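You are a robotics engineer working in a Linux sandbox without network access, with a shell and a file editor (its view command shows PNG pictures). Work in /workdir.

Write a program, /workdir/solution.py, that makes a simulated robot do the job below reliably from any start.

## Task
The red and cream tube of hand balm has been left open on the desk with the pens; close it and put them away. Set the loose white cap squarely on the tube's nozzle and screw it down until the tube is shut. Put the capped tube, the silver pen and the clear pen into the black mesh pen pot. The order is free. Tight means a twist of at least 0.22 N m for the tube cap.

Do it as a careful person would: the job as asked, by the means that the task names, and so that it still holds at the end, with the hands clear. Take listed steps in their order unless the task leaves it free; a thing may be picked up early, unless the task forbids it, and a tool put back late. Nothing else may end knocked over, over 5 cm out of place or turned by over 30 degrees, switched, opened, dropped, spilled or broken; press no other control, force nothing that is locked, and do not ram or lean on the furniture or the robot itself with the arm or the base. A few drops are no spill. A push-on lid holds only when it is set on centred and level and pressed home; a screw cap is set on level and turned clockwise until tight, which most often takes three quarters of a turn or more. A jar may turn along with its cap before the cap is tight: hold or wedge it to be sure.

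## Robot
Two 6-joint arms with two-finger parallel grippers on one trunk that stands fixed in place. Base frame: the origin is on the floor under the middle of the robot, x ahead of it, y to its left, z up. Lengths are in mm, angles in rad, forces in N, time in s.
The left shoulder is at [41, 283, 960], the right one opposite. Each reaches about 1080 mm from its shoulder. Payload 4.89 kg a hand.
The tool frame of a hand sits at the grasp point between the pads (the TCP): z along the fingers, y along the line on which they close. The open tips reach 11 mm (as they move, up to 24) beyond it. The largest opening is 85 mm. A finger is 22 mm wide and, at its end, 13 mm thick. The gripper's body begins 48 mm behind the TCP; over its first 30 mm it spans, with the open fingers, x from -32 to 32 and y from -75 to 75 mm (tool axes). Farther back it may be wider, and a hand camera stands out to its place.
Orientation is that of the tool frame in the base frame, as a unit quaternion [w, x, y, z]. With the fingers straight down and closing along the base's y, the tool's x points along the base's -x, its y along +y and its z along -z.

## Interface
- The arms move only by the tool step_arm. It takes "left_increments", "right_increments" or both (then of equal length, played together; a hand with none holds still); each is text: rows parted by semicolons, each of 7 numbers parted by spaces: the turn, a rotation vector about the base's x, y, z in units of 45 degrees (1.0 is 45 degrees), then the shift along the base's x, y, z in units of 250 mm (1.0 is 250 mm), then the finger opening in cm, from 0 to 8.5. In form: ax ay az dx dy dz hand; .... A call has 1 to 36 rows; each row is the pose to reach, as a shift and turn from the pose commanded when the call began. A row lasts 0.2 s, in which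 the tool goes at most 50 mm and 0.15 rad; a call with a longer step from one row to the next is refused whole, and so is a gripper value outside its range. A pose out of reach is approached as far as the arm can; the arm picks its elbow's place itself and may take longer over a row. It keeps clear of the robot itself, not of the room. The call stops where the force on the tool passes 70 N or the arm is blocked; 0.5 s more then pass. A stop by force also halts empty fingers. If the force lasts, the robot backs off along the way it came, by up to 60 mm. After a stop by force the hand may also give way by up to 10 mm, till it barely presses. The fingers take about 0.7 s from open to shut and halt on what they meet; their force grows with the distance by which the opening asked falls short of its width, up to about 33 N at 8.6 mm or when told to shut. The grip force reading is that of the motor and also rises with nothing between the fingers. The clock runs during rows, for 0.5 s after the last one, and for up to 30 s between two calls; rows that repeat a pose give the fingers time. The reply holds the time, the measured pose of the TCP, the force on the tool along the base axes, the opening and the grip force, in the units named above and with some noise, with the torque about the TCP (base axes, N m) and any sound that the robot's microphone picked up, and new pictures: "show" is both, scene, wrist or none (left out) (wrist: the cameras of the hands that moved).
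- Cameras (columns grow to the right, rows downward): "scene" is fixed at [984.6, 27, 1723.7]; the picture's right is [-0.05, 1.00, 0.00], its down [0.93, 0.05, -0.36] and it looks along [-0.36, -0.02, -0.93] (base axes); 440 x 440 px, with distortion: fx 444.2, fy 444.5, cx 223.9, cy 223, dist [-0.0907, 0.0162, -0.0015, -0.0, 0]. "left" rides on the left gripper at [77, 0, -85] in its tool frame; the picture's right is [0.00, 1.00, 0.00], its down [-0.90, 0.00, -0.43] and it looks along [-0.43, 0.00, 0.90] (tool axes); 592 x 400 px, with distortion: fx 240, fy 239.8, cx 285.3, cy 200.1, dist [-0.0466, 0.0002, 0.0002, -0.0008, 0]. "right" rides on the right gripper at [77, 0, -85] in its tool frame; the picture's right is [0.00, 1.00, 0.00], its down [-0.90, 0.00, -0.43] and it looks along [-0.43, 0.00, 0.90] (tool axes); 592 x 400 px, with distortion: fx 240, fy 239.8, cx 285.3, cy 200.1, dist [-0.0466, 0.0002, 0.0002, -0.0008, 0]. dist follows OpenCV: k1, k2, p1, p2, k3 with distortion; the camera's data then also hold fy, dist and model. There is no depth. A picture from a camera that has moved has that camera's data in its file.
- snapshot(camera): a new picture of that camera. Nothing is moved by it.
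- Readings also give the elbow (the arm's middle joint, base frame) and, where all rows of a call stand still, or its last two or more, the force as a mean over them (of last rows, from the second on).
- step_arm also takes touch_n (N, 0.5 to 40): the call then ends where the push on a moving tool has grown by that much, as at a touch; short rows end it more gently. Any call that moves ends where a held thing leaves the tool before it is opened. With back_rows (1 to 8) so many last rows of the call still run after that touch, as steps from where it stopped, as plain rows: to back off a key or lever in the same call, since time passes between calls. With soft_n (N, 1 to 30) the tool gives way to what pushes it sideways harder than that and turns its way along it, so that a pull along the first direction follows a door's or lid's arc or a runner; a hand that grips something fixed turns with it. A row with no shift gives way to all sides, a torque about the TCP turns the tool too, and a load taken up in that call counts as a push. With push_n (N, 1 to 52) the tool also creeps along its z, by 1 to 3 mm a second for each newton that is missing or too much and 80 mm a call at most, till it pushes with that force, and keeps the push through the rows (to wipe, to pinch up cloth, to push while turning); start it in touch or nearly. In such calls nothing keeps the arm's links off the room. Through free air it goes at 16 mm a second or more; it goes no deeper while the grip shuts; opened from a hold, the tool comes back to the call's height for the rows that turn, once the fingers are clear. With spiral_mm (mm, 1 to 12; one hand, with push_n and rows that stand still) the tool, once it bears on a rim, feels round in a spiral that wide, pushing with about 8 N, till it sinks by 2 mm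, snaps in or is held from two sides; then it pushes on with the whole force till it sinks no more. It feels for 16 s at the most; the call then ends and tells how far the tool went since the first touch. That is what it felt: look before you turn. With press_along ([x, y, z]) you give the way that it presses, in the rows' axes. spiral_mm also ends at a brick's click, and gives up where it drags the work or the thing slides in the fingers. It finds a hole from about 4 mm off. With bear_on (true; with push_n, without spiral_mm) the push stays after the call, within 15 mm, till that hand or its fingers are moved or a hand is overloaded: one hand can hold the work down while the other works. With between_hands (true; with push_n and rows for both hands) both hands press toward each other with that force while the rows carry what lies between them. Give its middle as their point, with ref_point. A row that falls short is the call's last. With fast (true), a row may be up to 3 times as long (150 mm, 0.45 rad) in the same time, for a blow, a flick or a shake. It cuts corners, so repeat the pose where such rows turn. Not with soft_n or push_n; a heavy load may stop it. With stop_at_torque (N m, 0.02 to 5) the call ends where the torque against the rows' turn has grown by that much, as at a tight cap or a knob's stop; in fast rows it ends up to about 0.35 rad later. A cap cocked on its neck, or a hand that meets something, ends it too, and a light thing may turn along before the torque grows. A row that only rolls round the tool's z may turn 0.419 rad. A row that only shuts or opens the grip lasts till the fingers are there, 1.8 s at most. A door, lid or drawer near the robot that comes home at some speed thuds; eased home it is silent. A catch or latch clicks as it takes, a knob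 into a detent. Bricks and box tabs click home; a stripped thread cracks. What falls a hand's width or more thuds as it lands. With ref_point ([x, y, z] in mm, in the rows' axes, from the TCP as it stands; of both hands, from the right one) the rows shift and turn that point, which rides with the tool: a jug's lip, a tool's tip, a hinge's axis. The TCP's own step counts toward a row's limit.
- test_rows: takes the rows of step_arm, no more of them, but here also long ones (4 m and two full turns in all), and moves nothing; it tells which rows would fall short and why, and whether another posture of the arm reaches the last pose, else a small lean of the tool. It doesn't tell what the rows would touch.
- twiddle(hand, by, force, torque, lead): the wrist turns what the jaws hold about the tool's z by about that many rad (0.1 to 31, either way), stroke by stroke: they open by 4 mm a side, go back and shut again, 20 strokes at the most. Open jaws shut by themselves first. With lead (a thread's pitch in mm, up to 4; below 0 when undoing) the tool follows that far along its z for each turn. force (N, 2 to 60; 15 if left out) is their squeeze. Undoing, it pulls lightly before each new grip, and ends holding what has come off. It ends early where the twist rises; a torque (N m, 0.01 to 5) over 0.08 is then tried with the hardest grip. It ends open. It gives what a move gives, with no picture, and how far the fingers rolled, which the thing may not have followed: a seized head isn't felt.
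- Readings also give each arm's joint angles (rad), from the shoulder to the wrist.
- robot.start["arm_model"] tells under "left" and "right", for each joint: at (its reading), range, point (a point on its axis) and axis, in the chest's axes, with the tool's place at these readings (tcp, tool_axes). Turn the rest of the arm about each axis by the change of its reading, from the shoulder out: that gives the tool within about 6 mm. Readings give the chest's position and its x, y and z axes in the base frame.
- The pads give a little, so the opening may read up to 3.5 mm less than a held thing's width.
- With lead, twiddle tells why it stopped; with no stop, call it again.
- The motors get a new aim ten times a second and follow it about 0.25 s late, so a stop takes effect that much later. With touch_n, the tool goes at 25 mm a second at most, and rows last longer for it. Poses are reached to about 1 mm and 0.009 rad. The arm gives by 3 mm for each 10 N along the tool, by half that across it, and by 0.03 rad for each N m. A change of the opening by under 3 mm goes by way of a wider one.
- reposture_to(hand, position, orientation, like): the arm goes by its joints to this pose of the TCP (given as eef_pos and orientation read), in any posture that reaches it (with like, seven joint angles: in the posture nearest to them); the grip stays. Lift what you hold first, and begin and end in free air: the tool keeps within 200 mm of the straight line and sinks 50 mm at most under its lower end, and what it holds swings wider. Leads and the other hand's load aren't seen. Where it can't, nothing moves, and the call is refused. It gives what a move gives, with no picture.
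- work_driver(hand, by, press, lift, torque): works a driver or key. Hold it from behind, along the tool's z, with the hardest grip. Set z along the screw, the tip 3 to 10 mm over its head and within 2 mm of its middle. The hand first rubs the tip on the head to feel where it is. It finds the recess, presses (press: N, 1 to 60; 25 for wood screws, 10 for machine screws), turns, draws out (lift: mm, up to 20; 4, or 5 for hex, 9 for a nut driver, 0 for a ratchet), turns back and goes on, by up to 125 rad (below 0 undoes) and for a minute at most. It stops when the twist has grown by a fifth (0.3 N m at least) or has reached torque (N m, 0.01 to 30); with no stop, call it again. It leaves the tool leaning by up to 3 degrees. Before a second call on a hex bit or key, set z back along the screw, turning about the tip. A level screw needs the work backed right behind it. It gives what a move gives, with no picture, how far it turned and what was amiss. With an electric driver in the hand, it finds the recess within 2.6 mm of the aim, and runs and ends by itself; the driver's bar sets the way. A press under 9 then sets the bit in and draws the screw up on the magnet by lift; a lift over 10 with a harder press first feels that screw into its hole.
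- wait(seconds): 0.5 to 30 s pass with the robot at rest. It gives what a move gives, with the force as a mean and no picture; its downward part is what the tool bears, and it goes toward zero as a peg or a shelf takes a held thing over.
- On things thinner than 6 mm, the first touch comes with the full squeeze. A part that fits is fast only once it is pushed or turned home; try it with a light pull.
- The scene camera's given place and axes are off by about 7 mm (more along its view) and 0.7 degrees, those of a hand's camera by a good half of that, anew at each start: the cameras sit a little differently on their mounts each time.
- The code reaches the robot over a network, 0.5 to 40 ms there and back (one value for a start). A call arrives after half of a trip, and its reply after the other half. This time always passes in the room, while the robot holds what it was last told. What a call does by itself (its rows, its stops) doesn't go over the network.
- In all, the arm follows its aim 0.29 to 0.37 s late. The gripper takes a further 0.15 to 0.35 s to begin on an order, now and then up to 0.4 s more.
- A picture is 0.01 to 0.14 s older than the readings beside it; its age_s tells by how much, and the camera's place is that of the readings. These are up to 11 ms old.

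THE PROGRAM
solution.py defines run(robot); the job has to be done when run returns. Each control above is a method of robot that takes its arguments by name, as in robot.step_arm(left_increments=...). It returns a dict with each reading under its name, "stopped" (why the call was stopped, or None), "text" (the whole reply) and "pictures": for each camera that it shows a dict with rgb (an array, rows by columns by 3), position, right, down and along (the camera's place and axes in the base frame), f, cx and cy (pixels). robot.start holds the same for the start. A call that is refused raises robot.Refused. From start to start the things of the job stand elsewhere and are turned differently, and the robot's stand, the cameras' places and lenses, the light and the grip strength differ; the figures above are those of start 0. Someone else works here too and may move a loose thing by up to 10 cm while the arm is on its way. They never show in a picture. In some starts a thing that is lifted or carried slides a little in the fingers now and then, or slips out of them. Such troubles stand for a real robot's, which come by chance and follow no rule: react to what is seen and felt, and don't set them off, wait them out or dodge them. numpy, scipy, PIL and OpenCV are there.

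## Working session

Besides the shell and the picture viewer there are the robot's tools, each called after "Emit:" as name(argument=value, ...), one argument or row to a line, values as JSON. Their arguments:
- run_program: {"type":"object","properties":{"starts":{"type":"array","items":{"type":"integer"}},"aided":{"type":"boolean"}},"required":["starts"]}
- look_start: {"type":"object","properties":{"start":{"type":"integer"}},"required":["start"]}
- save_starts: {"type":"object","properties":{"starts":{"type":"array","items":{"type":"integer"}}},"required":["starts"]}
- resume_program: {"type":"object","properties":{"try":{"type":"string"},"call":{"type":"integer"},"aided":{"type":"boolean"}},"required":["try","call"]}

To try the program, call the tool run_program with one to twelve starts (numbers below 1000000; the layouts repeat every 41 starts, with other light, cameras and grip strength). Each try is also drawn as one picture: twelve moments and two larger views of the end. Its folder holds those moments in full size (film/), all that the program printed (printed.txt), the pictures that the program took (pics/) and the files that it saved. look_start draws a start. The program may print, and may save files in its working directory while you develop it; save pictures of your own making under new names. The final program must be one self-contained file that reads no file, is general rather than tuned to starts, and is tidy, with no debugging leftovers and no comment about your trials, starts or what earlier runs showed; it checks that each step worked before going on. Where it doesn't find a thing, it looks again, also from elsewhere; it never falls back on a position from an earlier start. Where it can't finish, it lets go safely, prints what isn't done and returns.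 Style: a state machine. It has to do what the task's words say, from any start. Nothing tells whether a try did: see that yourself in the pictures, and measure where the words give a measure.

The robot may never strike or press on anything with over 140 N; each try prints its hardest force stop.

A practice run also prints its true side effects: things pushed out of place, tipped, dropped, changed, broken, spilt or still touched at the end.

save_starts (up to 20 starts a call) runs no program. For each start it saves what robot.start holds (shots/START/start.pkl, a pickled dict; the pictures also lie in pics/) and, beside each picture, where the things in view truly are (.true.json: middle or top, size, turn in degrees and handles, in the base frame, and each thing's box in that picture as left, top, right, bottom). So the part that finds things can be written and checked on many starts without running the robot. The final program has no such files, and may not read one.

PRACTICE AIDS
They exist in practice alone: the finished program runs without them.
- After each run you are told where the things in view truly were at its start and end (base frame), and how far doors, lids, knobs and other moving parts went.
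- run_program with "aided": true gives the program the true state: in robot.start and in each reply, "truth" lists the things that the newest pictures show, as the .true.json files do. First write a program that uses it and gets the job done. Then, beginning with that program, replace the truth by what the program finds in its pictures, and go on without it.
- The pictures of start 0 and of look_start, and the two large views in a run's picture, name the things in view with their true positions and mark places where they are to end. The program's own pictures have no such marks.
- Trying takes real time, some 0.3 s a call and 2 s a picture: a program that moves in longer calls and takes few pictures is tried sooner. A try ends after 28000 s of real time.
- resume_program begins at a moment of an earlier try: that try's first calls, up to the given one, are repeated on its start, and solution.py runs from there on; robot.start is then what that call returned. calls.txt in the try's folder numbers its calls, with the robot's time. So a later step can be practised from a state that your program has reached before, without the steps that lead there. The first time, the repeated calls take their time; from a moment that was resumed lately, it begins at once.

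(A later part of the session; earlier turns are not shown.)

Emit:
run_program(
  starts=[2,3,7,8,9,66],
  aided=true,
)

```text
start 2: the program ran to its end; ended at 988 s after 422 calls; force stops 0; side effects: none; picture: runs/016_start2/film.png
truly, at the start (base frame, mm): hand balm tube middle [849.0, 93.0, 759.0], turned -1.0 degrees; pen pot middle [801.0, -143.0, 802.0], turned -121.0 degrees; silver pen middle [920.0, -58.0, 758.0], turned -90.0 degrees; clear pen middle [1003.0, -29.0, 758.0], turned 36.0 degrees; bench side speaker level knob middle [961.0, -462.0, 970.0], turned to 135.0 degrees (shut 0.0, open 270.0); grey laptop lid middle [857.0, -450.0, 770.0], turned to -0.0 degrees (shut 0.0, open 105.0); grey laptop middle [858.0, -451.0, 759.0], turned -147.0 degrees; tube cap middle [820.0, 180.0, 760.0], turned -90.0 degrees
truly, at the end (base frame, mm): hand balm tube middle [789.0, -149.0, 799.0], turned -70.0 degrees; pen pot middle [801.0, -143.0, 802.0], turned -121.0 degrees; silver pen middle [818.0, -125.0, 824.0], turned 59.0 degrees; clear pen middle [822.0, -161.0, 831.0], turned -42.0 degrees; tube cap middle [779.0, -152.0, 851.0], turned -132.0 degrees; clear pen button middle [832.0, -170.0, 907.0], slid to -0.0 (shut 0.0, open 4.0); silver pen button middle [826.0, -111.0, 895.0], slid to -0.0 (shut 0.0, open 4.0)
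truly, parts that move: bench side speaker level knob turns from 0 (shut) to 270 (open) degrees: 135 at the start, 135 to 135 on the way, 135 at the end; grey laptop lid turns from 0 (shut) to 105 (open) degrees: -0 at the start, -0 to -0 on the way, -0 at the end; volume knob turns from 0 (shut) to 270 (open) degrees: 0 at the start, 0 to 0 on the way, 0 at the end; mic gain knob turns from 0 (shut) to 270 (open) degrees: 0 at the start, 0 to 0 on the way, 0 at the end; line gain knob turns from 0 (shut) to 270 (open) degrees: 0 at the start, 0 to 0 on the way, 0 at the end; monitor screen turns from 0 (shut) to 16 (open) degrees: -0 at the start, -0 to -0 on the way, -0 at the end; mouse click button slides from 0 (shut) to 1 (open) mm: -0 at the start, -0 to -0 on the way, -0 at the end; monitor dimmer button slides from 0 (shut) to 2 (open) mm: -0 at the start, -0 to -0 on the way, -0 at the end
Setback: the left hand was stopped: stopped in row 7 (left hand): the held thing left the tool; the commanded pose is now the measured one
Setback: the pen is no longer where it was
Setback: the right hand was stopped: stopped in row 7 (right hand): the held thing left the tool; the commanded pose is now the measured one
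Setback: the left hand was stopped: stopped in row 15 (left hand): the held thing left the tool; the commanded pose is now the measured one
Setback: the left hand was stopped: stopped in row 9 (left hand): the held thing left the tool; the commanded pose is now the measured one
Setback: the left hand was stopped: stopped in row 18 (left hand): the held thing left the tool; the commanded pose is now the measured one
Setback: the cap is no longer where it was
Setback: the cap is no longer where it was
Setback: the cap is no longer where it was
Setback: the cap is no longer where it was
Setback: the cap is no longer where it was
Setback: the cap is no longer where it was
Done: the shut tube and both pens are in the pot.

start 3: the program ran to its end; ended at 449 s after 186 calls; force stops 0; side effects: none; picture: runs/016_start3/film.png
truly, at the start (base frame, mm): hand balm tube middle [899.0, 93.0, 759.0], turned -1.0 degrees; pen pot middle [820.0, -186.0, 802.0], turned -168.0 degrees; silver pen middle [986.0, -39.0, 758.0], turned -153.0 degrees; clear pen middle [1004.0, 180.0, 758.0], turned -71.0 degrees
truly, at the end (base frame, mm): hand balm tube middle [859.0, 84.0, 759.0], turned 169.0 degrees; pen pot middle [820.0, -186.0, 802.0], turned -168.0 degrees; silver pen middle [986.0, -39.0, 758.0], turned -153.0 degrees; clear pen middle [1004.0, 180.0, 758.0], turned -71.0 degrees
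truly, parts that move: volume knob turns from 0 (shut) to 270 (open) degrees: 0 at the start, 0 to 0 on the way, 0 at the end; mic gain knob turns from 0 (shut) to 270 (open) degrees: 0 at the start, 0 to 0 on the way, 0 at the end; line gain knob turns from 0 (shut) to 270 (open) degrees: 0 at the start, 0 to 0 on the way, 0 at the end; mouse click button slides from 0 (shut) to 1 (open) mm: -0 at the start, -0 to -0 on the way, -0 at the end; silver pen button slides from 0 (shut) to 4 (open) mm: -0 at the start, -0 to -0 on the way, -0 at the end; monitor dimmer button slides from 0 (shut) to 2 (open) mm: -0 at the start, -0 to -0 on the way, -0 at the end; monitor screen turns from 0 (shut) to 16 (open) degrees: -0 at the start, -0 to -0 on the way, -0 at the end; monitor brighter button slides from 0 (shut) to 2 (open) mm: -0 at the start, -0 to -0 on the way, -0 at the end
Setback: the cap has slipped out
Setback: the cap has slipped out
Setback: the cap did not get tight
Setback: the cap can't be reached
Setback: the cap can't be reached
Setback: the cap can't be reached
Setback: the cap can't be reached
Setback: the cap can't be reached
Setback: the cap can't be reached
Setback: the cap can't be reached
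Setback: the cap can't be reached
Setback: the cap can't be reached
Setback: the cap can't be reached
Setback: the cap can't be reached
Setback: the cap can't be reached
Not done: the tube is not known to be shut and in the pot; only 0 of the 2 pens went into the pot.

start 7: the program ran to its end; ended at 662 s after 282 calls; force stops 0; side effects: none; picture: runs/016_start7/film.png
truly, at the start (base frame, mm): hand balm tube middle [799.0, 143.0, 759.0], turned -1.0 degrees; pen pot middle [756.0, -42.0, 802.0], turned -102.0 degrees; silver pen middle [957.0, 48.0, 758.0], turned -24.0 degrees; clear pen middle [894.0, 223.0, 758.0], turned -119.0 degrees; laptop space key middle [790.0, 567.0, 766.0], slid to -0.0 (shut 0.0, open 1.0); laptop second alt key middle [837.0, 515.0, 766.0], slid to -0.0 (shut 0.0, open 1.0); laptop alt key middle [745.0, 618.0, 766.0], slid to -0.0 (shut 0.0, open 1.0); laptop fn key middle [856.0, 494.0, 766.0], slid to -0.0 (shut 0.0, open 1.0); black laptop middle [802.0, 565.0, 759.0], turned -48.0 degrees; laptop letter n key middle [814.0, 569.0, 766.0], slid to -0.0 (shut 0.0, open 1.0); laptop letter b key middle [801.0, 583.0, 766.0], slid to -0.0 (shut 0.0, open 1.0); laptop letter m key middle [826.0, 555.0, 766.0], slid to -0.0 (shut 0.0, open 1.0); laptop letter v key middle [789.0, 598.0, 766.0], slid to -0.0 (shut 0.0, open 1.0); laptop comma key middle [839.0, 541.0, 766.0], slid to -0.0 (shut 0.0, open 1.0); laptop sys key middle [730.0, 636.0, 766.0], slid to -0.0 (shut 0.0, open 1.0); laptop letter c key middle [776.0, 612.0, 766.0], slid to -0.0 (shut 0.0, open 1.0)
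truly, at the end (base frame, mm): hand balm tube middle [744.0, -47.0, 799.0], turned -76.0 degrees; pen pot middle [756.0, -42.0, 802.0], turned -102.0 degrees; silver pen middle [775.0, -62.0, 832.0], turned 142.0 degrees; clear pen middle [773.0, -24.0, 829.0], turned 51.0 degrees; tube cap middle [733.0, -50.0, 851.0], turned -136.0 degrees
truly, parts that move: laptop space key slides from 0 (shut) to 1 (open) mm: -0 at the start, -0 to -0 on the way, -0 at the end; laptop second alt key slides from 0 (shut) to 1 (open) mm: -0 at the start, -0 to -0 on the way, -0 at the end; laptop alt key slides from 0 (shut) to 1 (open) mm: -0 at the start, -0 to -0 on the way, -0 at the end; laptop fn key slides from 0 (shut) to 1 (open) mm: -0 at the start, -0 to -0 on the way, -0 at the end; laptop letter n key slides from 0 (shut) to 1 (open) mm: -0 at the start, -0 to -0 on the way, -0 at the end; laptop letter b key slides from 0 (shut) to 1 (open) mm: -0 at the start, -0 to -0 on the way, -0 at the end; laptop letter m key slides from 0 (shut) to 1 (open) mm: -0 at the start, -0 to -0 on the way, -0 at the end; laptop letter v key slides from 0 (shut) to 1 (open) mm: -0 at the start, -0 to -0 on the way, -0 at the end
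Setback: the left fingers missed the pen
Setback: the left hand was stopped: stopped in row 18 (left hand): the held thing left the tool; the commanded pose is now the measured one
Setback: the left hand was stopped: stopped in row 2 (left hand): the held thing left the tool; the commanded pose is now the measured one
Setback: the left hand was stopped: stopped in row 11 (left hand): the held thing left the tool; the commanded pose is now the measured one
Done: the shut tube and both pens are in the pot.

start 8: the program ran to its end; ended at 707 s after 299 calls; force stops 0; side effects: none; picture: runs/016_start8/film.png
truly, at the start (base frame, mm): hand balm tube middle [899.0, 93.0, 759.0], turned -1.0 degrees; pen pot middle [858.0, -27.0, 802.0], turned -51.0 degrees; silver pen middle [970.0, -58.0, 758.0], turned -90.0 degrees; clear pen middle [1022.0, -10.0, 758.0], turned -80.0 degrees
truly, at the end (base frame, mm): hand balm tube middle [880.0, 240.0, 759.0], turned -3.0 degrees; pen pot middle [858.0, -27.0, 802.0], turned -51.0 degrees; silver pen middle [970.0, -58.0, 758.0], turned -90.0 degrees; clear pen middle [1022.0, -10.0, 758.0], turned -80.0 degrees
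truly, parts that move: volume knob turns from 0 (shut) to 270 (open) degrees: 0 at the start, 0 to 0 on the way, 0 at the end; mic gain knob turns from 0 (shut) to 270 (open) degrees: 0 at the start, 0 to 0 on the way, 0 at the end; line gain knob turns from 0 (shut) to 270 (open) degrees: 0 at the start, 0 to 0 on the way, 0 at the end; monitor screen turns from 0 (shut) to 16 (open) degrees: -0 at the start, -0 to -0 on the way, -0 at the end; mouse click button slides from 0 (shut) to 1 (open) mm: -0 at the start, -0 to -0 on the way, -0 at the end; monitor dimmer button slides from 0 (shut) to 2 (open) mm: -0 at the start, -0 to -0 on the way, -0 at the end; laptop second ctrl key slides from 0 (shut) to 1 (open) mm: -0 at the start, -0 to -0 on the way, -0 at the end; laptop fn key slides from 0 (shut) to 1 (open) mm: -0 at the start, -0 to -0 on the way, -0 at the end
Setback: the right hand was stopped: stopped in row 8 (right hand): the held thing left the tool; the commanded pose is now the measured one
Setback: the right hand was stopped: stopped in row 9 (right hand): the held thing left the tool; the commanded pose is now the measured one
Setback: the cap is no longer where it was
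Setback: the cap is no longer where it was
Setback: the cap would not go onto the nozzle
Setback: the left hand was stopped: stopped in row 11 (left hand): the held thing left the tool; the commanded pose is now the measured one
Setback: there is no place to put things down
Setback: the cap is no longer where it was
Setback: the left hand was stopped: stopped in row 7 (left hand): the held thing left the tool; the commanded pose is now the measured one
Setback: the cap can't be reached
Setback: the cap can't be reached
Setback: the cap can't be reached
Setback: the cap can't be reached
Setback: the cap can't be reached
Setback: the cap can't be reached
Not done: the tube is not known to be shut and in the pot; only 0 of the 2 pens went into the pot.

start 9: the program ran to its end; ended at 566 s after 243 calls; force stops 0; side effects: none; picture: runs/016_start9/film.png
truly, at the start (base frame, mm): hand balm tube middle [799.0, 93.0, 759.0], turned -1.0 degrees; pen pot middle [785.0, -136.0, 802.0], turned 157.0 degrees; silver pen middle [912.0, -148.0, 758.0], turned -84.0 degrees; clear pen middle [956.0, 36.0, 758.0], turned 68.0 degrees; bench side speaker level knob middle [911.0, -462.0, 970.0], turned to 135.0 degrees (shut 0.0, open 270.0); tube cap middle [770.0, 180.0, 760.0], turned -90.0 degrees; bench side speaker power button middle [972.0, -321.0, 968.0], slid to -0.0 (shut 0.0, open 2.0); grey laptop lid middle [807.0, -450.0, 770.0], turned to -0.0 degrees (shut 0.0, open 105.0)
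truly, at the end (base frame, mm): hand balm tube middle [770.0, -134.0, 799.0], turned 94.0 degrees; pen pot middle [785.0, -136.0, 802.0], turned 157.0 degrees; silver pen middle [805.0, -120.0, 824.0], turned 39.0 degrees; clear pen middle [806.0, -151.0, 830.0], turned -39.0 degrees; tube cap middle [761.0, -135.0, 852.0], turned 33.0 degrees; clear pen button middle [819.0, -161.0, 907.0], slid to -0.0 (shut 0.0, open 4.0); silver pen button middle [817.0, -111.0, 895.0], slid to -0.0 (shut 0.0, open 4.0)
truly, parts that move: bench side speaker level knob turns from 0 (shut) to 270 (open) degrees: 135 at the start, 135 to 135 on the way, 135 at the end; bench side speaker power button slides from 0 (shut) to 2 (open) mm: -0 at the start, -0 to -0 on the way, -0 at the end; grey laptop lid turns from 0 (shut) to 105 (open) degrees: -0 at the start, -0 to -0 on the way, -0 at the end; volume knob turns from 0 (shut) to 270 (open) degrees: 0 at the start, 0 to 0 on the way, 0 at the end; mic gain knob turns from 0 (shut) to 270 (open) degrees: 0 at the start, 0 to 0 on the way, 0 at the end; line gain knob turns from 0 (shut) to 270 (open) degrees: 0 at the start, 0 to 0 on the way, 0 at the end; monitor screen turns from 0 (shut) to 16 (open) degrees: -0 at the start, -0 to -0 on the way, -0 at the end; mouse click button slides from 0 (shut) to 1 (open) mm: -0 at the start, -0 to -0 on the way, -0 at the end
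Done: the shut tube and both pens are in the pot.

start 66: the program ran to its end; ended at 1339 s after 621 calls; force stops 0; side effects: clear pen is still touched; picture: runs/016_start66/film.png
truly, at the start (base frame, mm): hand balm tube middle [899.0, 93.0, 759.0], turned -1.0 degrees; pen pot middle [916.0, -81.0, 802.0], turned -161.0 degrees; silver pen middle [1043.0, -40.0, 758.0], turned -142.0 degrees; clear pen middle [1012.0, 131.0, 758.0], turned -80.0 degrees
truly, at the end (base frame, mm): hand balm tube middle [904.0, -88.0, 799.0], turned -73.0 degrees; pen pot middle [916.0, -81.0, 802.0], turned -161.0 degrees; silver pen middle [1043.0, -40.0, 758.0], turned -142.0 degrees; clear pen middle [910.0, -55.0, 945.0], turned 45.0 degrees; clear pen button middle [921.0, -44.0, 1021.0], slid to -0.0 (shut 0.0, open 4.0); tube cap middle [894.0, -91.0, 851.0], turned -130.0 degrees; bench side speaker power button middle [1072.0, -321.0, 968.0], slid to -0.0 (shut 0.0, open 2.0); monitor brighter button middle [1208.0, -112.0, 947.0], slid to -0.0 (shut 0.0, open 2.0); usb adapter middle [1187.0, 54.0, 918.0], turned -98.0 degrees; monitor power button middle [1209.0, -136.0, 947.0], slid to -0.0 (shut 0.0, open 2.0); mic gain knob middle [1145.0, -42.0, 780.0], turned to 0.0 degrees (shut 0.0, open 270.0); line gain knob middle [1144.0, -87.0, 780.0], turned to 0.0 degrees (shut 0.0, open 270.0); volume knob middle [1146.0, 28.0, 778.0], turned to 0.0 degrees (shut 0.0, open 270.0); earbud case lid middle [1202.0, -205.0, 924.0], turned to -0.0 degrees (shut 0.0, open 100.0); earbud case middle [1202.0, -205.0, 909.0], turned -80.0 degrees; jack adapter middle [1188.0, 127.0, 919.0], turned -40.0 degrees
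truly, parts that move: volume knob turns from 0 (shut) to 270 (open) degrees: 0 at the start, 0 to 0 on the way, 0 at the end; mic gain knob turns from 0 (shut) to 270 (open) degrees: 0 at the start, 0 to 0 on the way, 0 at the end; line gain knob turns from 0 (shut) to 270 (open) degrees: 0 at the start, 0 to 0 on the way, 0 at the end; monitor screen turns from 0 (shut) to 16 (open) degrees: -0 at the start, -0 to -0 on the way, -0 at the end; monitor dimmer button slides from 0 (shut) to 2 (open) mm: -0 at the start, -0 to -0 on the way, -0 at the end; mouse click button slides from 0 (shut) to 1 (open) mm: -0 at the start, -0 to -0 on the way, -0 at the end; laptop second ctrl key slides from 0 (shut) to 1 (open) mm: -0 at the start, -0 to -0 on the way, -0 at the end; laptop fn key slides from 0 (shut) to 1 (open) mm: -0 at the start, -0 to -0 on the way, -0 at the end
Setback: the pot is no longer where it was
solution.py:1056: RuntimeWarning: Mean of empty slice.
  return replace(thing, score=float(np.mean(clear * (np.abs(gaps(x)) < 1.0 + 0.4 * edges[0][3].mean()))))
  ret = ret.dtype.type(ret / rcount)
Setback: the pot is no longer where it was
Setback: the pot is no longer where it was
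Setback: the pot is no longer where it was
Setback: the pot is no longer where it was
Setback: the pot is no longer where it was
Setback: the pot is no longer where it was
Setback: the pot is no longer where it was
Setback: the pot is no longer where it was
Setback: the pot is no longer where it was
Setback: the pot is no longer where it was
Setback: the pot is no longer where it was
Setback: the pot is no longer where it was
Setback: the pot is no longer where it was
Setback: the pot is no longer where it was
Not done: only 0 of the 2 pens went into the pot.
```

```bash
cd /workdir; ls; wc -l src/*.py dev/devtail.py; ls runs | tail -20
```

```text
build.sh
dev
pics
runs
shots
solution.py
src
start0
summ.py
  122 src/00_head.py
  151 src/10_view.py
  172 src/30_room.py
  105 src/40_arm.py
  211 src/45_move.py
  161 src/50_find.py
  189 src/55_fit.py
  299 src/60_plan.py
  439 src/70_job.py
   45 dev/devtail.py
 1894 total
012_start15
012_start19
012_start23
012_start25
012_start3
012_start4
012_start7
012_start8
013_start0
014_start1
014_start16
014_start25
014_start4
015_start25
016_start2
016_start3
016_start66
016_start7
016_start8
016_start9
```

```bash
cd /workdir; cat src/00_head.py src/10_view.py src/30_room.py
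```

```text
"""Cap the hand balm tube, then put it and both pens into the mesh pen pot.

The scene camera finds the things; the hand cameras, calibrated on the desk's grain, measure them from close by.
Every move is checked against a model of the arms and of the room before it is played. A state machine picks the
next step from what is seen, so a thing that was moved or has slipped is simply found and taken again.
Lengths are in mm and angles in degrees; joint angles and rotation vectors are in rad.
"""
import contextlib
import functools
import itertools
from dataclasses import dataclass, replace

import cv2
import numpy as np
from scipy import ndimage
from scipy.optimize import least_squares
from scipy.spatial.distance import cdist
from scipy.spatial.transform import Rotation

X, Y, Z = np.eye(3)
DOWN = np.diag([-1.0, 1.0, -1.0])           # fingers straight down, hand camera on the robot's side

# The things of the job.
CAP_RADIUS, CAP_HEIGHT = 12.0, 15.0
POT_RADIUS, POT_HEIGHT, POT_FLOOR = 40.0, 98.0, 3.0
PEN_RADIUS, PEN_LENGTH = 4.5, 153.0
TUBE_SLOPE = 7.7                            # a lying tube rests on its seam and its shoulder
TUBE_TAIL, TUBE_SHOULDER = -43.0, 42.5      # along the tube's axis, from the middle of its body
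TUBE_BANDS = (-32.3, -15.5, 15.0)           # red to cream, cream to red, red to cream
TUBE_LINE = 42.0                            # a dark line under the shoulder
NOZZLE_FOOT, NOZZLE_TOP, NOZZLE_RADIUS = 46.0, 53.7, 5.2
CAP_SET_ON, CAP_SHUT = 49.6, 46.2           # the cap's rim when it rests on the thread, and when it is shut
SNUG, TIGHT = 0.1, 0.22                     # N m
DESK_HEIGHT = 750.0                         # a first guess; the survey measures it


class Setback(Exception):
    """A step did not go as planned; the state machine recovers and looks again."""


# ---------------------------------------------------------------------------------------------------- geometry

def unit(v):
    return np.asarray(v, float) / np.linalg.norm(v, axis=-1, keepdims=True)


def cross(a, b):
    return np.array([a[1] * b[2] - a[2] * b[1], a[2] * b[0] - a[0] * b[2], a[0] * b[1] - a[1] * b[0]])


def turn(axis, degrees):
    return Rotation.from_rotvec(unit(axis) * np.radians(degrees)).as_matrix()


def rotvec(R):
    return Rotation.from_matrix(R).as_rotvec()


def turned(a, b):
    """The angle between two orientations, in rad."""
    return np.arccos(np.clip(((a * b).sum() - 1) / 2, -1, 1))


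def frame(z, x):
    """The axes, as columns, with this z and an x as near as possible to the given one."""
    z = unit(z)
    x = unit(x - z * (x @ z))
    return np.column_stack([x, cross(z, x), z])


def heading(degrees):
    return np.array([np.cos(np.radians(degrees)), np.sin(np.radians(degrees)), 0.0])


def bearing(v):
    return np.degrees(np.arctan2(v[1], v[0]))


def angle_between(a, b):
    return np.degrees(np.arccos(np.clip(unit(a) @ unit(b), -1, 1)))


def flat_distance(a, b):
    return np.linalg.norm((np.asarray(a) - b)[..., :2], axis=-1)


def grid(origin, u, v, us, vs):
    """Points origin + a u + b v, with a along the rows and b along the columns."""
    return origin + np.multiply.outer(us, u)[:, None] + np.multiply.outer(vs, v)[None]


def circle(centre, axes, radius, count):
    a = np.linspace(0, 2 * np.pi, count, endpoint=False)
    return centre + radius * (np.outer(np.cos(a), axes[:, 0]) + np.outer(np.sin(a), axes[:, 1]))


@dataclass(eq=False)
class Pose:
    p: np.ndarray
    R: np.ndarray

    def __matmul__(self, other):
        return Pose(self.p + self.R @ other.p, self.R @ other.R)

    def inverse(self):
        return Pose(-self.R.T @ self.p, self.R.T)

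    def apply(self, points):
        return self.p + np.asarray(points, float) @ self.R.T

    def shifted(self, by):
        return Pose(self.p + by, self.R)

    def nudged(self, x):
        """Shifted by x[:3] along its own axes and turned by x[3:] (degrees) about them."""
        return self @ Pose(np.array(x[:3], float), Rotation.from_rotvec(np.radians(x[3:])).as_matrix())

    @property
    def z(self):
        return self.R[:, 2]


# ---------------------------------------------------------------------------------------------------- pictures

class View:
    """A picture with its camera's pose, put right by the mount error (shift and turn in the camera's axes)."""
    FAR = 5000.0

    def __init__(self, picture, mount=np.zeros(6)):
        axes = frame(np.array(picture["along"], float), np.array(picture["right"], float))
        self.given = Pose(np.array(picture["position"], float), axes)
        self.pose = self.given.nudged(mount)
        self.K = np.array([[picture["f"], 0, picture["cx"]], [0, picture.get("fy", picture["f"]), picture["cy"]],
                           [0, 0, 1]], float)
        self.dist = np.array(picture.get("dist", np.zeros(5)), float)
        rgb = np.asarray(picture["rgb"], np.float32)
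        self.rgb = rgb * (45.0 / np.median(rgb[..., 1])) ** 0.5
        self.cover = np.full(rgb.shape[:2], 2 * self.FAR, np.float32)       # the depth of what blocks the view

    def hide(self, solids=(), balls=()):
        """Mark what is covered by convex solids, given by their corners, and by spheres."""
        discs = [circle(ball[:3], frame(ball[:3] - self.pose.p, self.pose.R[:, 0]), ball[3], 12) for ball in balls]
        for corners in [*solids, *discs]:
            depth = self.depth(corners).min()
            if depth > 10:
                hull = cv2.convexHull(np.int32(np.round(self.project(corners))))
                self.cover = np.minimum(self.cover, cv2.fillConvexPoly(self.cover.copy(), hull, depth))

    def depth(self, points):
        return (points - self.pose.p) @ self.pose.z

    def project(self, points):
        q = (np.asarray(points, float) - self.pose.p) @ self.pose.R
        depth = np.maximum(q[..., 2], 1e-3)
        x, y = np.clip(q[..., 0] / depth, -1.9, 1.9), np.clip(q[..., 1] / depth, -1.9, 1.9)
        k1, k2, p1, p2, k3 = self.dist
        r = np.minimum(x * x + y * y, 3.6)
        gain = 1 + r * (k1 + r * (k2 + r * k3))
        u = x * gain + 2 * p1 * x * y + p2 * (r + 2 * x * x)
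        v = y * gain + p1 * (r + 2 * y * y) + 2 * p2 * x * y
        return np.stack([self.K[0, 0] * u + self.K[0, 2], self.K[1, 1] * v + self.K[1, 2]], -1)

    def rays(self, pixels):
        """Directions in the camera's own axes."""
        flat = cv2.undistortPoints(np.asarray(pixels, float).reshape(-1, 1, 2), self.K, self.dist).reshape(-1, 2)
        return np.column_stack([flat, np.ones(len(flat))])

    def colours(self, pixels, depth=FAR):
        """The colours at a 2-D array of pixels, and where the view is free down to that depth."""
        u, v = pixels[..., 0].astype(np.float32), pixels[..., 1].astype(np.float32)
        seen = cv2.remap(self.cover, u, v, cv2.INTER_NEAREST, borderValue=0) > depth
        return cv2.remap(self.rgb, u, v, cv2.INTER_LINEAR, borderMode=cv2.BORDER_REPLICATE), seen

    def sample(self, points):
        return self.colours(self.project(points))


def log_colours(rgb):
    return np.moveaxis(np.log(rgb + 8.0), -1, 0)


def lightness(rgb):
    """High on white and cream, low on wood, red and black."""
    _, g, b = log_colours(rgb)
    return (g + b) / 2


def greyness(rgb):
    """Near 0 on white, grey and black, well under 0 on wood."""
    r, _, b = log_colours(rgb)
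    return b - r


def crimson(rgb):
    """High on the tube's red, near 0 on wood and on grey."""
    r, g, b = log_colours(rgb)
    return r + b - 2 * g


def meet_plane(pose, rays, height):
    d = rays @ pose.R.T
    return pose.p + d * ((height - pose.p[2]) / d[:, 2])[:, None]


def grain(view, points, scale):
    """The desk's fine texture at these points as an 8-bit picture, and where it is well inside the view."""
    rgb, seen = view.sample(points)
    level = cv2.GaussianBlur(np.log(rgb.sum(-1) + 20), (0, 0), scale)
    detail = level - cv2.GaussianBlur(level, (0, 0), 7)
    detail /= np.sqrt(cv2.GaussianBlur(detail ** 2, (0, 0), 10)) + 0.02
    return np.clip(128 + 60 * detail, 0, 255).astype(np.uint8), ndimage.binary_erosion(seen, iterations=12)


def match_grain(a, b, points, scale=1.2):
    """Rays of views a and b that meet at the same spots of the desk; points is a grid on its surface."""
    (first, inside_a), (second, inside_b) = grain(a, points, scale), grain(b, points, scale)
    inside = (inside_a & inside_b).astype(np.uint8)
    corners = cv2.goodFeaturesToTrack(first, 250, 0.02, 9, mask=inside, blockSize=9)
    if corners is None:
        return np.zeros((0, 3)), np.zeros((0, 3))
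    there, found, _ = cv2.calcOpticalFlowPyrLK(first, second, corners, None, winSize=(25, 25), maxLevel=2)
    back, _, _ = cv2.calcOpticalFlowPyrLK(second, first, there, None, winSize=(25, 25), maxLevel=2)
    good = (found.ravel() == 1) & (np.linalg.norm(back - corners, axis=-1).ravel() < 0.4)
    if not good.any():
        return np.zeros((0, 3)), np.zeros((0, 3))
    du, dv = points[0, 1] - points[0, 0], points[1, 0] - points[0, 0]
    spots = [points[0, 0] + np.outer(c[good, 0, 0], du) + np.outer(c[good, 0, 1], dv) for c in (corners, there)]
    return a.rays(a.project(spots[0])), b.rays(b.project(spots[1]))


def calibrate(views, hands, centre, height):
    """The mount errors of the hand cameras and the desk's height that make all views agree on the desk's grain.

    hands[i] is 0 or 1 and tells which camera took views[i]. Returns the two mounts, the height and the misfit.
    """
    x = np.r_[np.zeros(12), height]
    spread = np.r_[np.tile([4, 4, 4, 0.4, 0.4, 0.4], 2), 30]
    for softness in (1.5, 0.5, 0.35):
        points = grid(np.r_[centre[:2], x[12]], X, Y, np.arange(-170, 190.0), np.arange(-260, 260.0))
        pairs = [(i, j, *match_grain(views[i], views[j], points))
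                 for i, j in itertools.combinations(range(len(views)), 2)
                 if hands[i] == hands[j] or j - i == hands.count(0)]

        def misfit(x):
            poses = [v.given.nudged(x[6 * h:6 * h + 6]) for v, h in zip(views, hands)]
            gaps = [(meet_plane(poses[i], a, x[12]) - meet_plane(poses[j], b, x[12]))[:, :2].ravel()
                    for i, j, a, b in pairs]
            return np.concatenate(gaps + [0.5 * (x - np.r_[np.zeros(12), height]) / spread])

        fit = least_squares(misfit, x, loss="cauchy", f_scale=softness, x_scale=spread, max_nfev=25)
        x = fit.x
        for view, hand in zip(views, hands):
            view.pose = view.given.nudged(x[6 * hand:6 * hand + 6])
    return x[:6], x[6:12], x[12], np.median(np.abs(fit.fun))


def align_scene(scene, views, centre):
    """The scene camera's mount error, from the desk's grain as the calibrated hand views show it."""
    mount, spread = np.zeros(6), np.array([7, 7, 12, 0.7, 0.7, 0.7])
    points = grid(centre, X, Y, np.arange(-190, 220.0, 1.6), np.arange(-330, 330.0, 1.6))
    for softness in (3.0, 1.0, 0.7):
        pairs = [(view, *match_grain(scene, view, points, scale=1.6)) for view in views]
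        rays = np.vstack([a for _, a, _ in pairs])
        spots = np.vstack([meet_plane(view.pose, b, centre[2]) for view, _, b in pairs])

        def misfit(x):
            return np.r_[(meet_plane(scene.given.nudged(x), rays, centre[2]) - spots)[:, :2].ravel(), x / spread]

        mount = least_squares(misfit, mount, loss="cauchy", f_scale=softness, x_scale=spread, max_nfev=25).x
        scene.pose = scene.given.nudged(mount)
    return mount


# ---------------------------------------------------------------------------------------------------- the room

@dataclass(eq=False)
class Thing:
    """A thing of the job. The z of its pose runs to the nozzle, the pen's button, the cap's top or the pot's rim."""
    kind: str
    pose: Pose
    length: float = 0.0         # pens only
    capped: bool = False        # the tube only
    score: float = 0.0          # how well the picture matched

    @property
    def p(self):
        return self.pose.p

    @property
    def axis(self):
        return self.pose.z

    def at(self, along):
        return self.p + np.multiply.outer(along, self.axis)

    def moved(self, pose):
        return replace(self, pose=pose)

    def balls(self):
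        """Spheres (x, y, z, radius) that cover the thing."""
        if self.kind == "pen":
            return spheres(self.at(np.linspace(-0.5, 0.5, 21) * self.length), PEN_RADIUS + 1)
        if self.kind == "cap":
            return spheres(self.at([0.0]), CAP_RADIUS + 2)
        if self.kind == "pot":
            wall = [circle(self.at(h), self.pose.R, POT_RADIUS - 6, 16) for h in np.linspace(8, POT_HEIGHT - 6, 7)]
            return spheres(np.vstack(wall), 8.0)
        along = np.linspace(TUBE_TAIL + 3, TUBE_SHOULDER + 6, 10)
        width, depth = tube_section(along)
        radius = np.maximum(depth, 4)
        side = np.outer(width - radius, self.pose.R[:, 0])
        return np.vstack([spheres(self.at(along) + k * side, radius) for k in (-1, 0, 1)])


def spheres(centres, radius):
    return np.column_stack([centres, np.broadcast_to(radius, len(centres))])


def tube_section(along):
    """Half the width and half the thickness of the tube's body at this place on its axis."""
    ends = [TUBE_TAIL, TUBE_SHOULDER]
    return np.interp(along, ends, [18.0, 11.5]), np.interp(along, ends, [1.0, 11.5])


def lying(kind, place, yaw, desk, **details):
    """A thing that lies on the desk with its axis toward this bearing."""
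    height = {"pen": PEN_RADIUS, "tube": 6.3, "cap": CAP_RADIUS}[kind]
    slope = np.radians(TUBE_SLOPE if kind == "tube" else 0)
    axes = frame(heading(yaw) * np.cos(slope) + Z * np.sin(slope), heading(yaw + 90))
    return Thing(kind, Pose(np.r_[place[:2], desk + height], axes), **details)


def cap_on(tube):
    """The cap as it sits on the shut tube."""
    return Thing("cap", tube.pose.shifted((CAP_SHUT + CAP_HEIGHT / 2) * tube.axis))


def rim_height(cap, tube):
    """Where the cap's rim is on the tube's axis."""
    return (cap.at(-CAP_HEIGHT / 2) - tube.p) @ tube.axis


def standing(kind, place, desk, up=Z):
    return Thing(kind, Pose(np.r_[place[:2], desk + {"cap": CAP_HEIGHT / 2, "pot": 0}[kind]], frame(up, X)))


class Room:
    """The furniture, placed by the desk's origin (on its front edge), and the things last seen on the desk."""

    # Boxes: middle (x, y), yaw, size (x, y), bottom and top, all from the desk's origin.
    FURNITURE = np.array([
        [400, 0, 0, 800, 1800, -60, 0],         # desk top
        [151, -424, 32, 350, 248, 0, 22],       # closed laptop
        [155, 583, 43, 286, 384, 0, 22],        # open laptop
        [385, -179, -10, 180, 200, 0, 3],       # mouse pad
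        [382, -160, 15, 115, 70, 0, 40],        # mouse
        [455, 12, 0, 120, 190, 0, 50],          # audio interface
        [351, 220, 0, 82, 82, 0, 8],            # note pad
        [440, 315, 0, 130, 270, 0, 15],         # hub and cables
        [335, 435, 0, 100, 100, 0, 15],         # plugs
        [271, 694, 43, 90, 380, 0, 260],        # the open laptop's screen
        [600, 0, 0, 376, 1800, 60, 155],        # shelf
        [600, 0, 0, 290, 1800, 0, 520],         # monitor
        [399, -376, -22, 230, 180, 110, 520],   # loudspeaker
    ], float)
    FLAT = slice(1, 7)

    def __init__(self, origin):
        self.origin = np.array(origin, float)
        self.things = []            # on the desk
        self.stowed = []            # in the pot
        self.pot = None

    @property
    def desk(self):
        return self.origin[2]

    def update(self, old, new):
        """Put a thing on the desk in the place of another; either may be None. The pot takes along what is in it."""
        if (old or new).kind != "pot":
            self.things = [thing for thing in self.things if thing is not old] + ([new] if new else [])
        elif new:
            self.stowed = [thing.moved(thing.pose.shifted(new.p - self.pot.p)) for thing in self.stowed]
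            self.pot = new

    @contextlib.contextmanager
    def supposing(self, old, new):
        before = self.things, self.stowed, self.pot
        self.update(old, new)
        try:
            yield
        finally:
            self.things, self.stowed, self.pot = before

    def find(self, kind):
        return [thing for thing in self.things if thing.kind == kind]

    def missing(self):
        """The kinds of things that are not all accounted for."""
        kinds = [thing.kind for thing in self.things + self.stowed]
        kinds += ["cap"] * any(thing.capped for thing in self.things + self.stowed)
        return [kind for kind, count in (("tube", 1), ("cap", 1), ("pen", 2)) if kinds.count(kind) < count]

    def pot_hull(self):
        """Corners of a solid that covers the pot and whatever may stick out of it."""
        rings = [(0, POT_RADIUS), (POT_HEIGHT, POT_RADIUS + 2)]
        rings += [(PEN_LENGTH + 8, POT_RADIUS + 25)] * any(thing.kind == "pen" for thing in self.stowed)
        return np.vstack([circle(self.pot.at(height), np.eye(3), radius, 16) for height, radius in rings])

    @staticmethod
    def box_distances(points, boxes):
        """Signed distances from points, given from the desk's origin, to each of the boxes (last axis)."""
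        x, y, yaw, size_x, size_y, bottom, top = boxes.T
        dx, dy, z = points[..., :1] - x, points[..., 1:2] - y, points[..., 2:3]
        c, s = np.cos(np.radians(yaw)), np.sin(np.radians(yaw))
        gaps = np.stack([np.abs(c * dx + s * dy) - size_x / 2, np.abs(c * dy - s * dx) - size_y / 2,
                         np.maximum(bottom - z, z - top)])
        return np.linalg.norm(np.maximum(gaps, 0), axis=0) + np.minimum(gaps.max(0), 0)

    def from_clutter(self, points, higher_than=0.0):
        """How far these places on the desk are from the clutter that stands on it."""
        local = (np.asarray(points, float) - self.origin) * [1, 1, 0] + Z
        return self.box_distances(local, self.FURNITURE[self.FURNITURE[:, 6] > higher_than]).min(-1)

    def from_edge(self, points):
        return np.asarray(points)[..., 0] - self.origin[0]

    def pot_distance(self, points, height=POT_HEIGHT):
        side, top = flat_distance(points, self.pot.p) - POT_RADIUS - 1, points[..., 2] - self.desk - height
        return np.hypot(np.maximum(side, 0), np.maximum(top, 0)) + np.minimum(np.maximum(side, top), 0)

    def clearance(self, balls, but=(), others=np.zeros((0, 4))):
        """The least gap from these spheres to the furniture, to the things (except `but`) and to other spheres."""
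        points, radii = balls[:, :3], balls[:, 3]
        gaps = self.box_distances(points - self.origin, self.FURNITURE).min(-1)
        if self.pot and self.pot not in but:
            gaps = np.minimum(gaps, self.pot_distance(points))
        others = np.vstack([others] + [thing.balls() for thing in self.things + self.stowed if thing not in but])
        reach = others[:, 3:] + radii.max() + 30
        near = others[((others[:, :3] > points.min(0) - reach) & (others[:, :3] < points.max(0) + reach)).all(1)]
        if len(near):
            gaps = np.minimum(gaps, (cdist(points, near[:, :3]) - near[:, 3]).min(1))
        return (gaps - radii).min()
```

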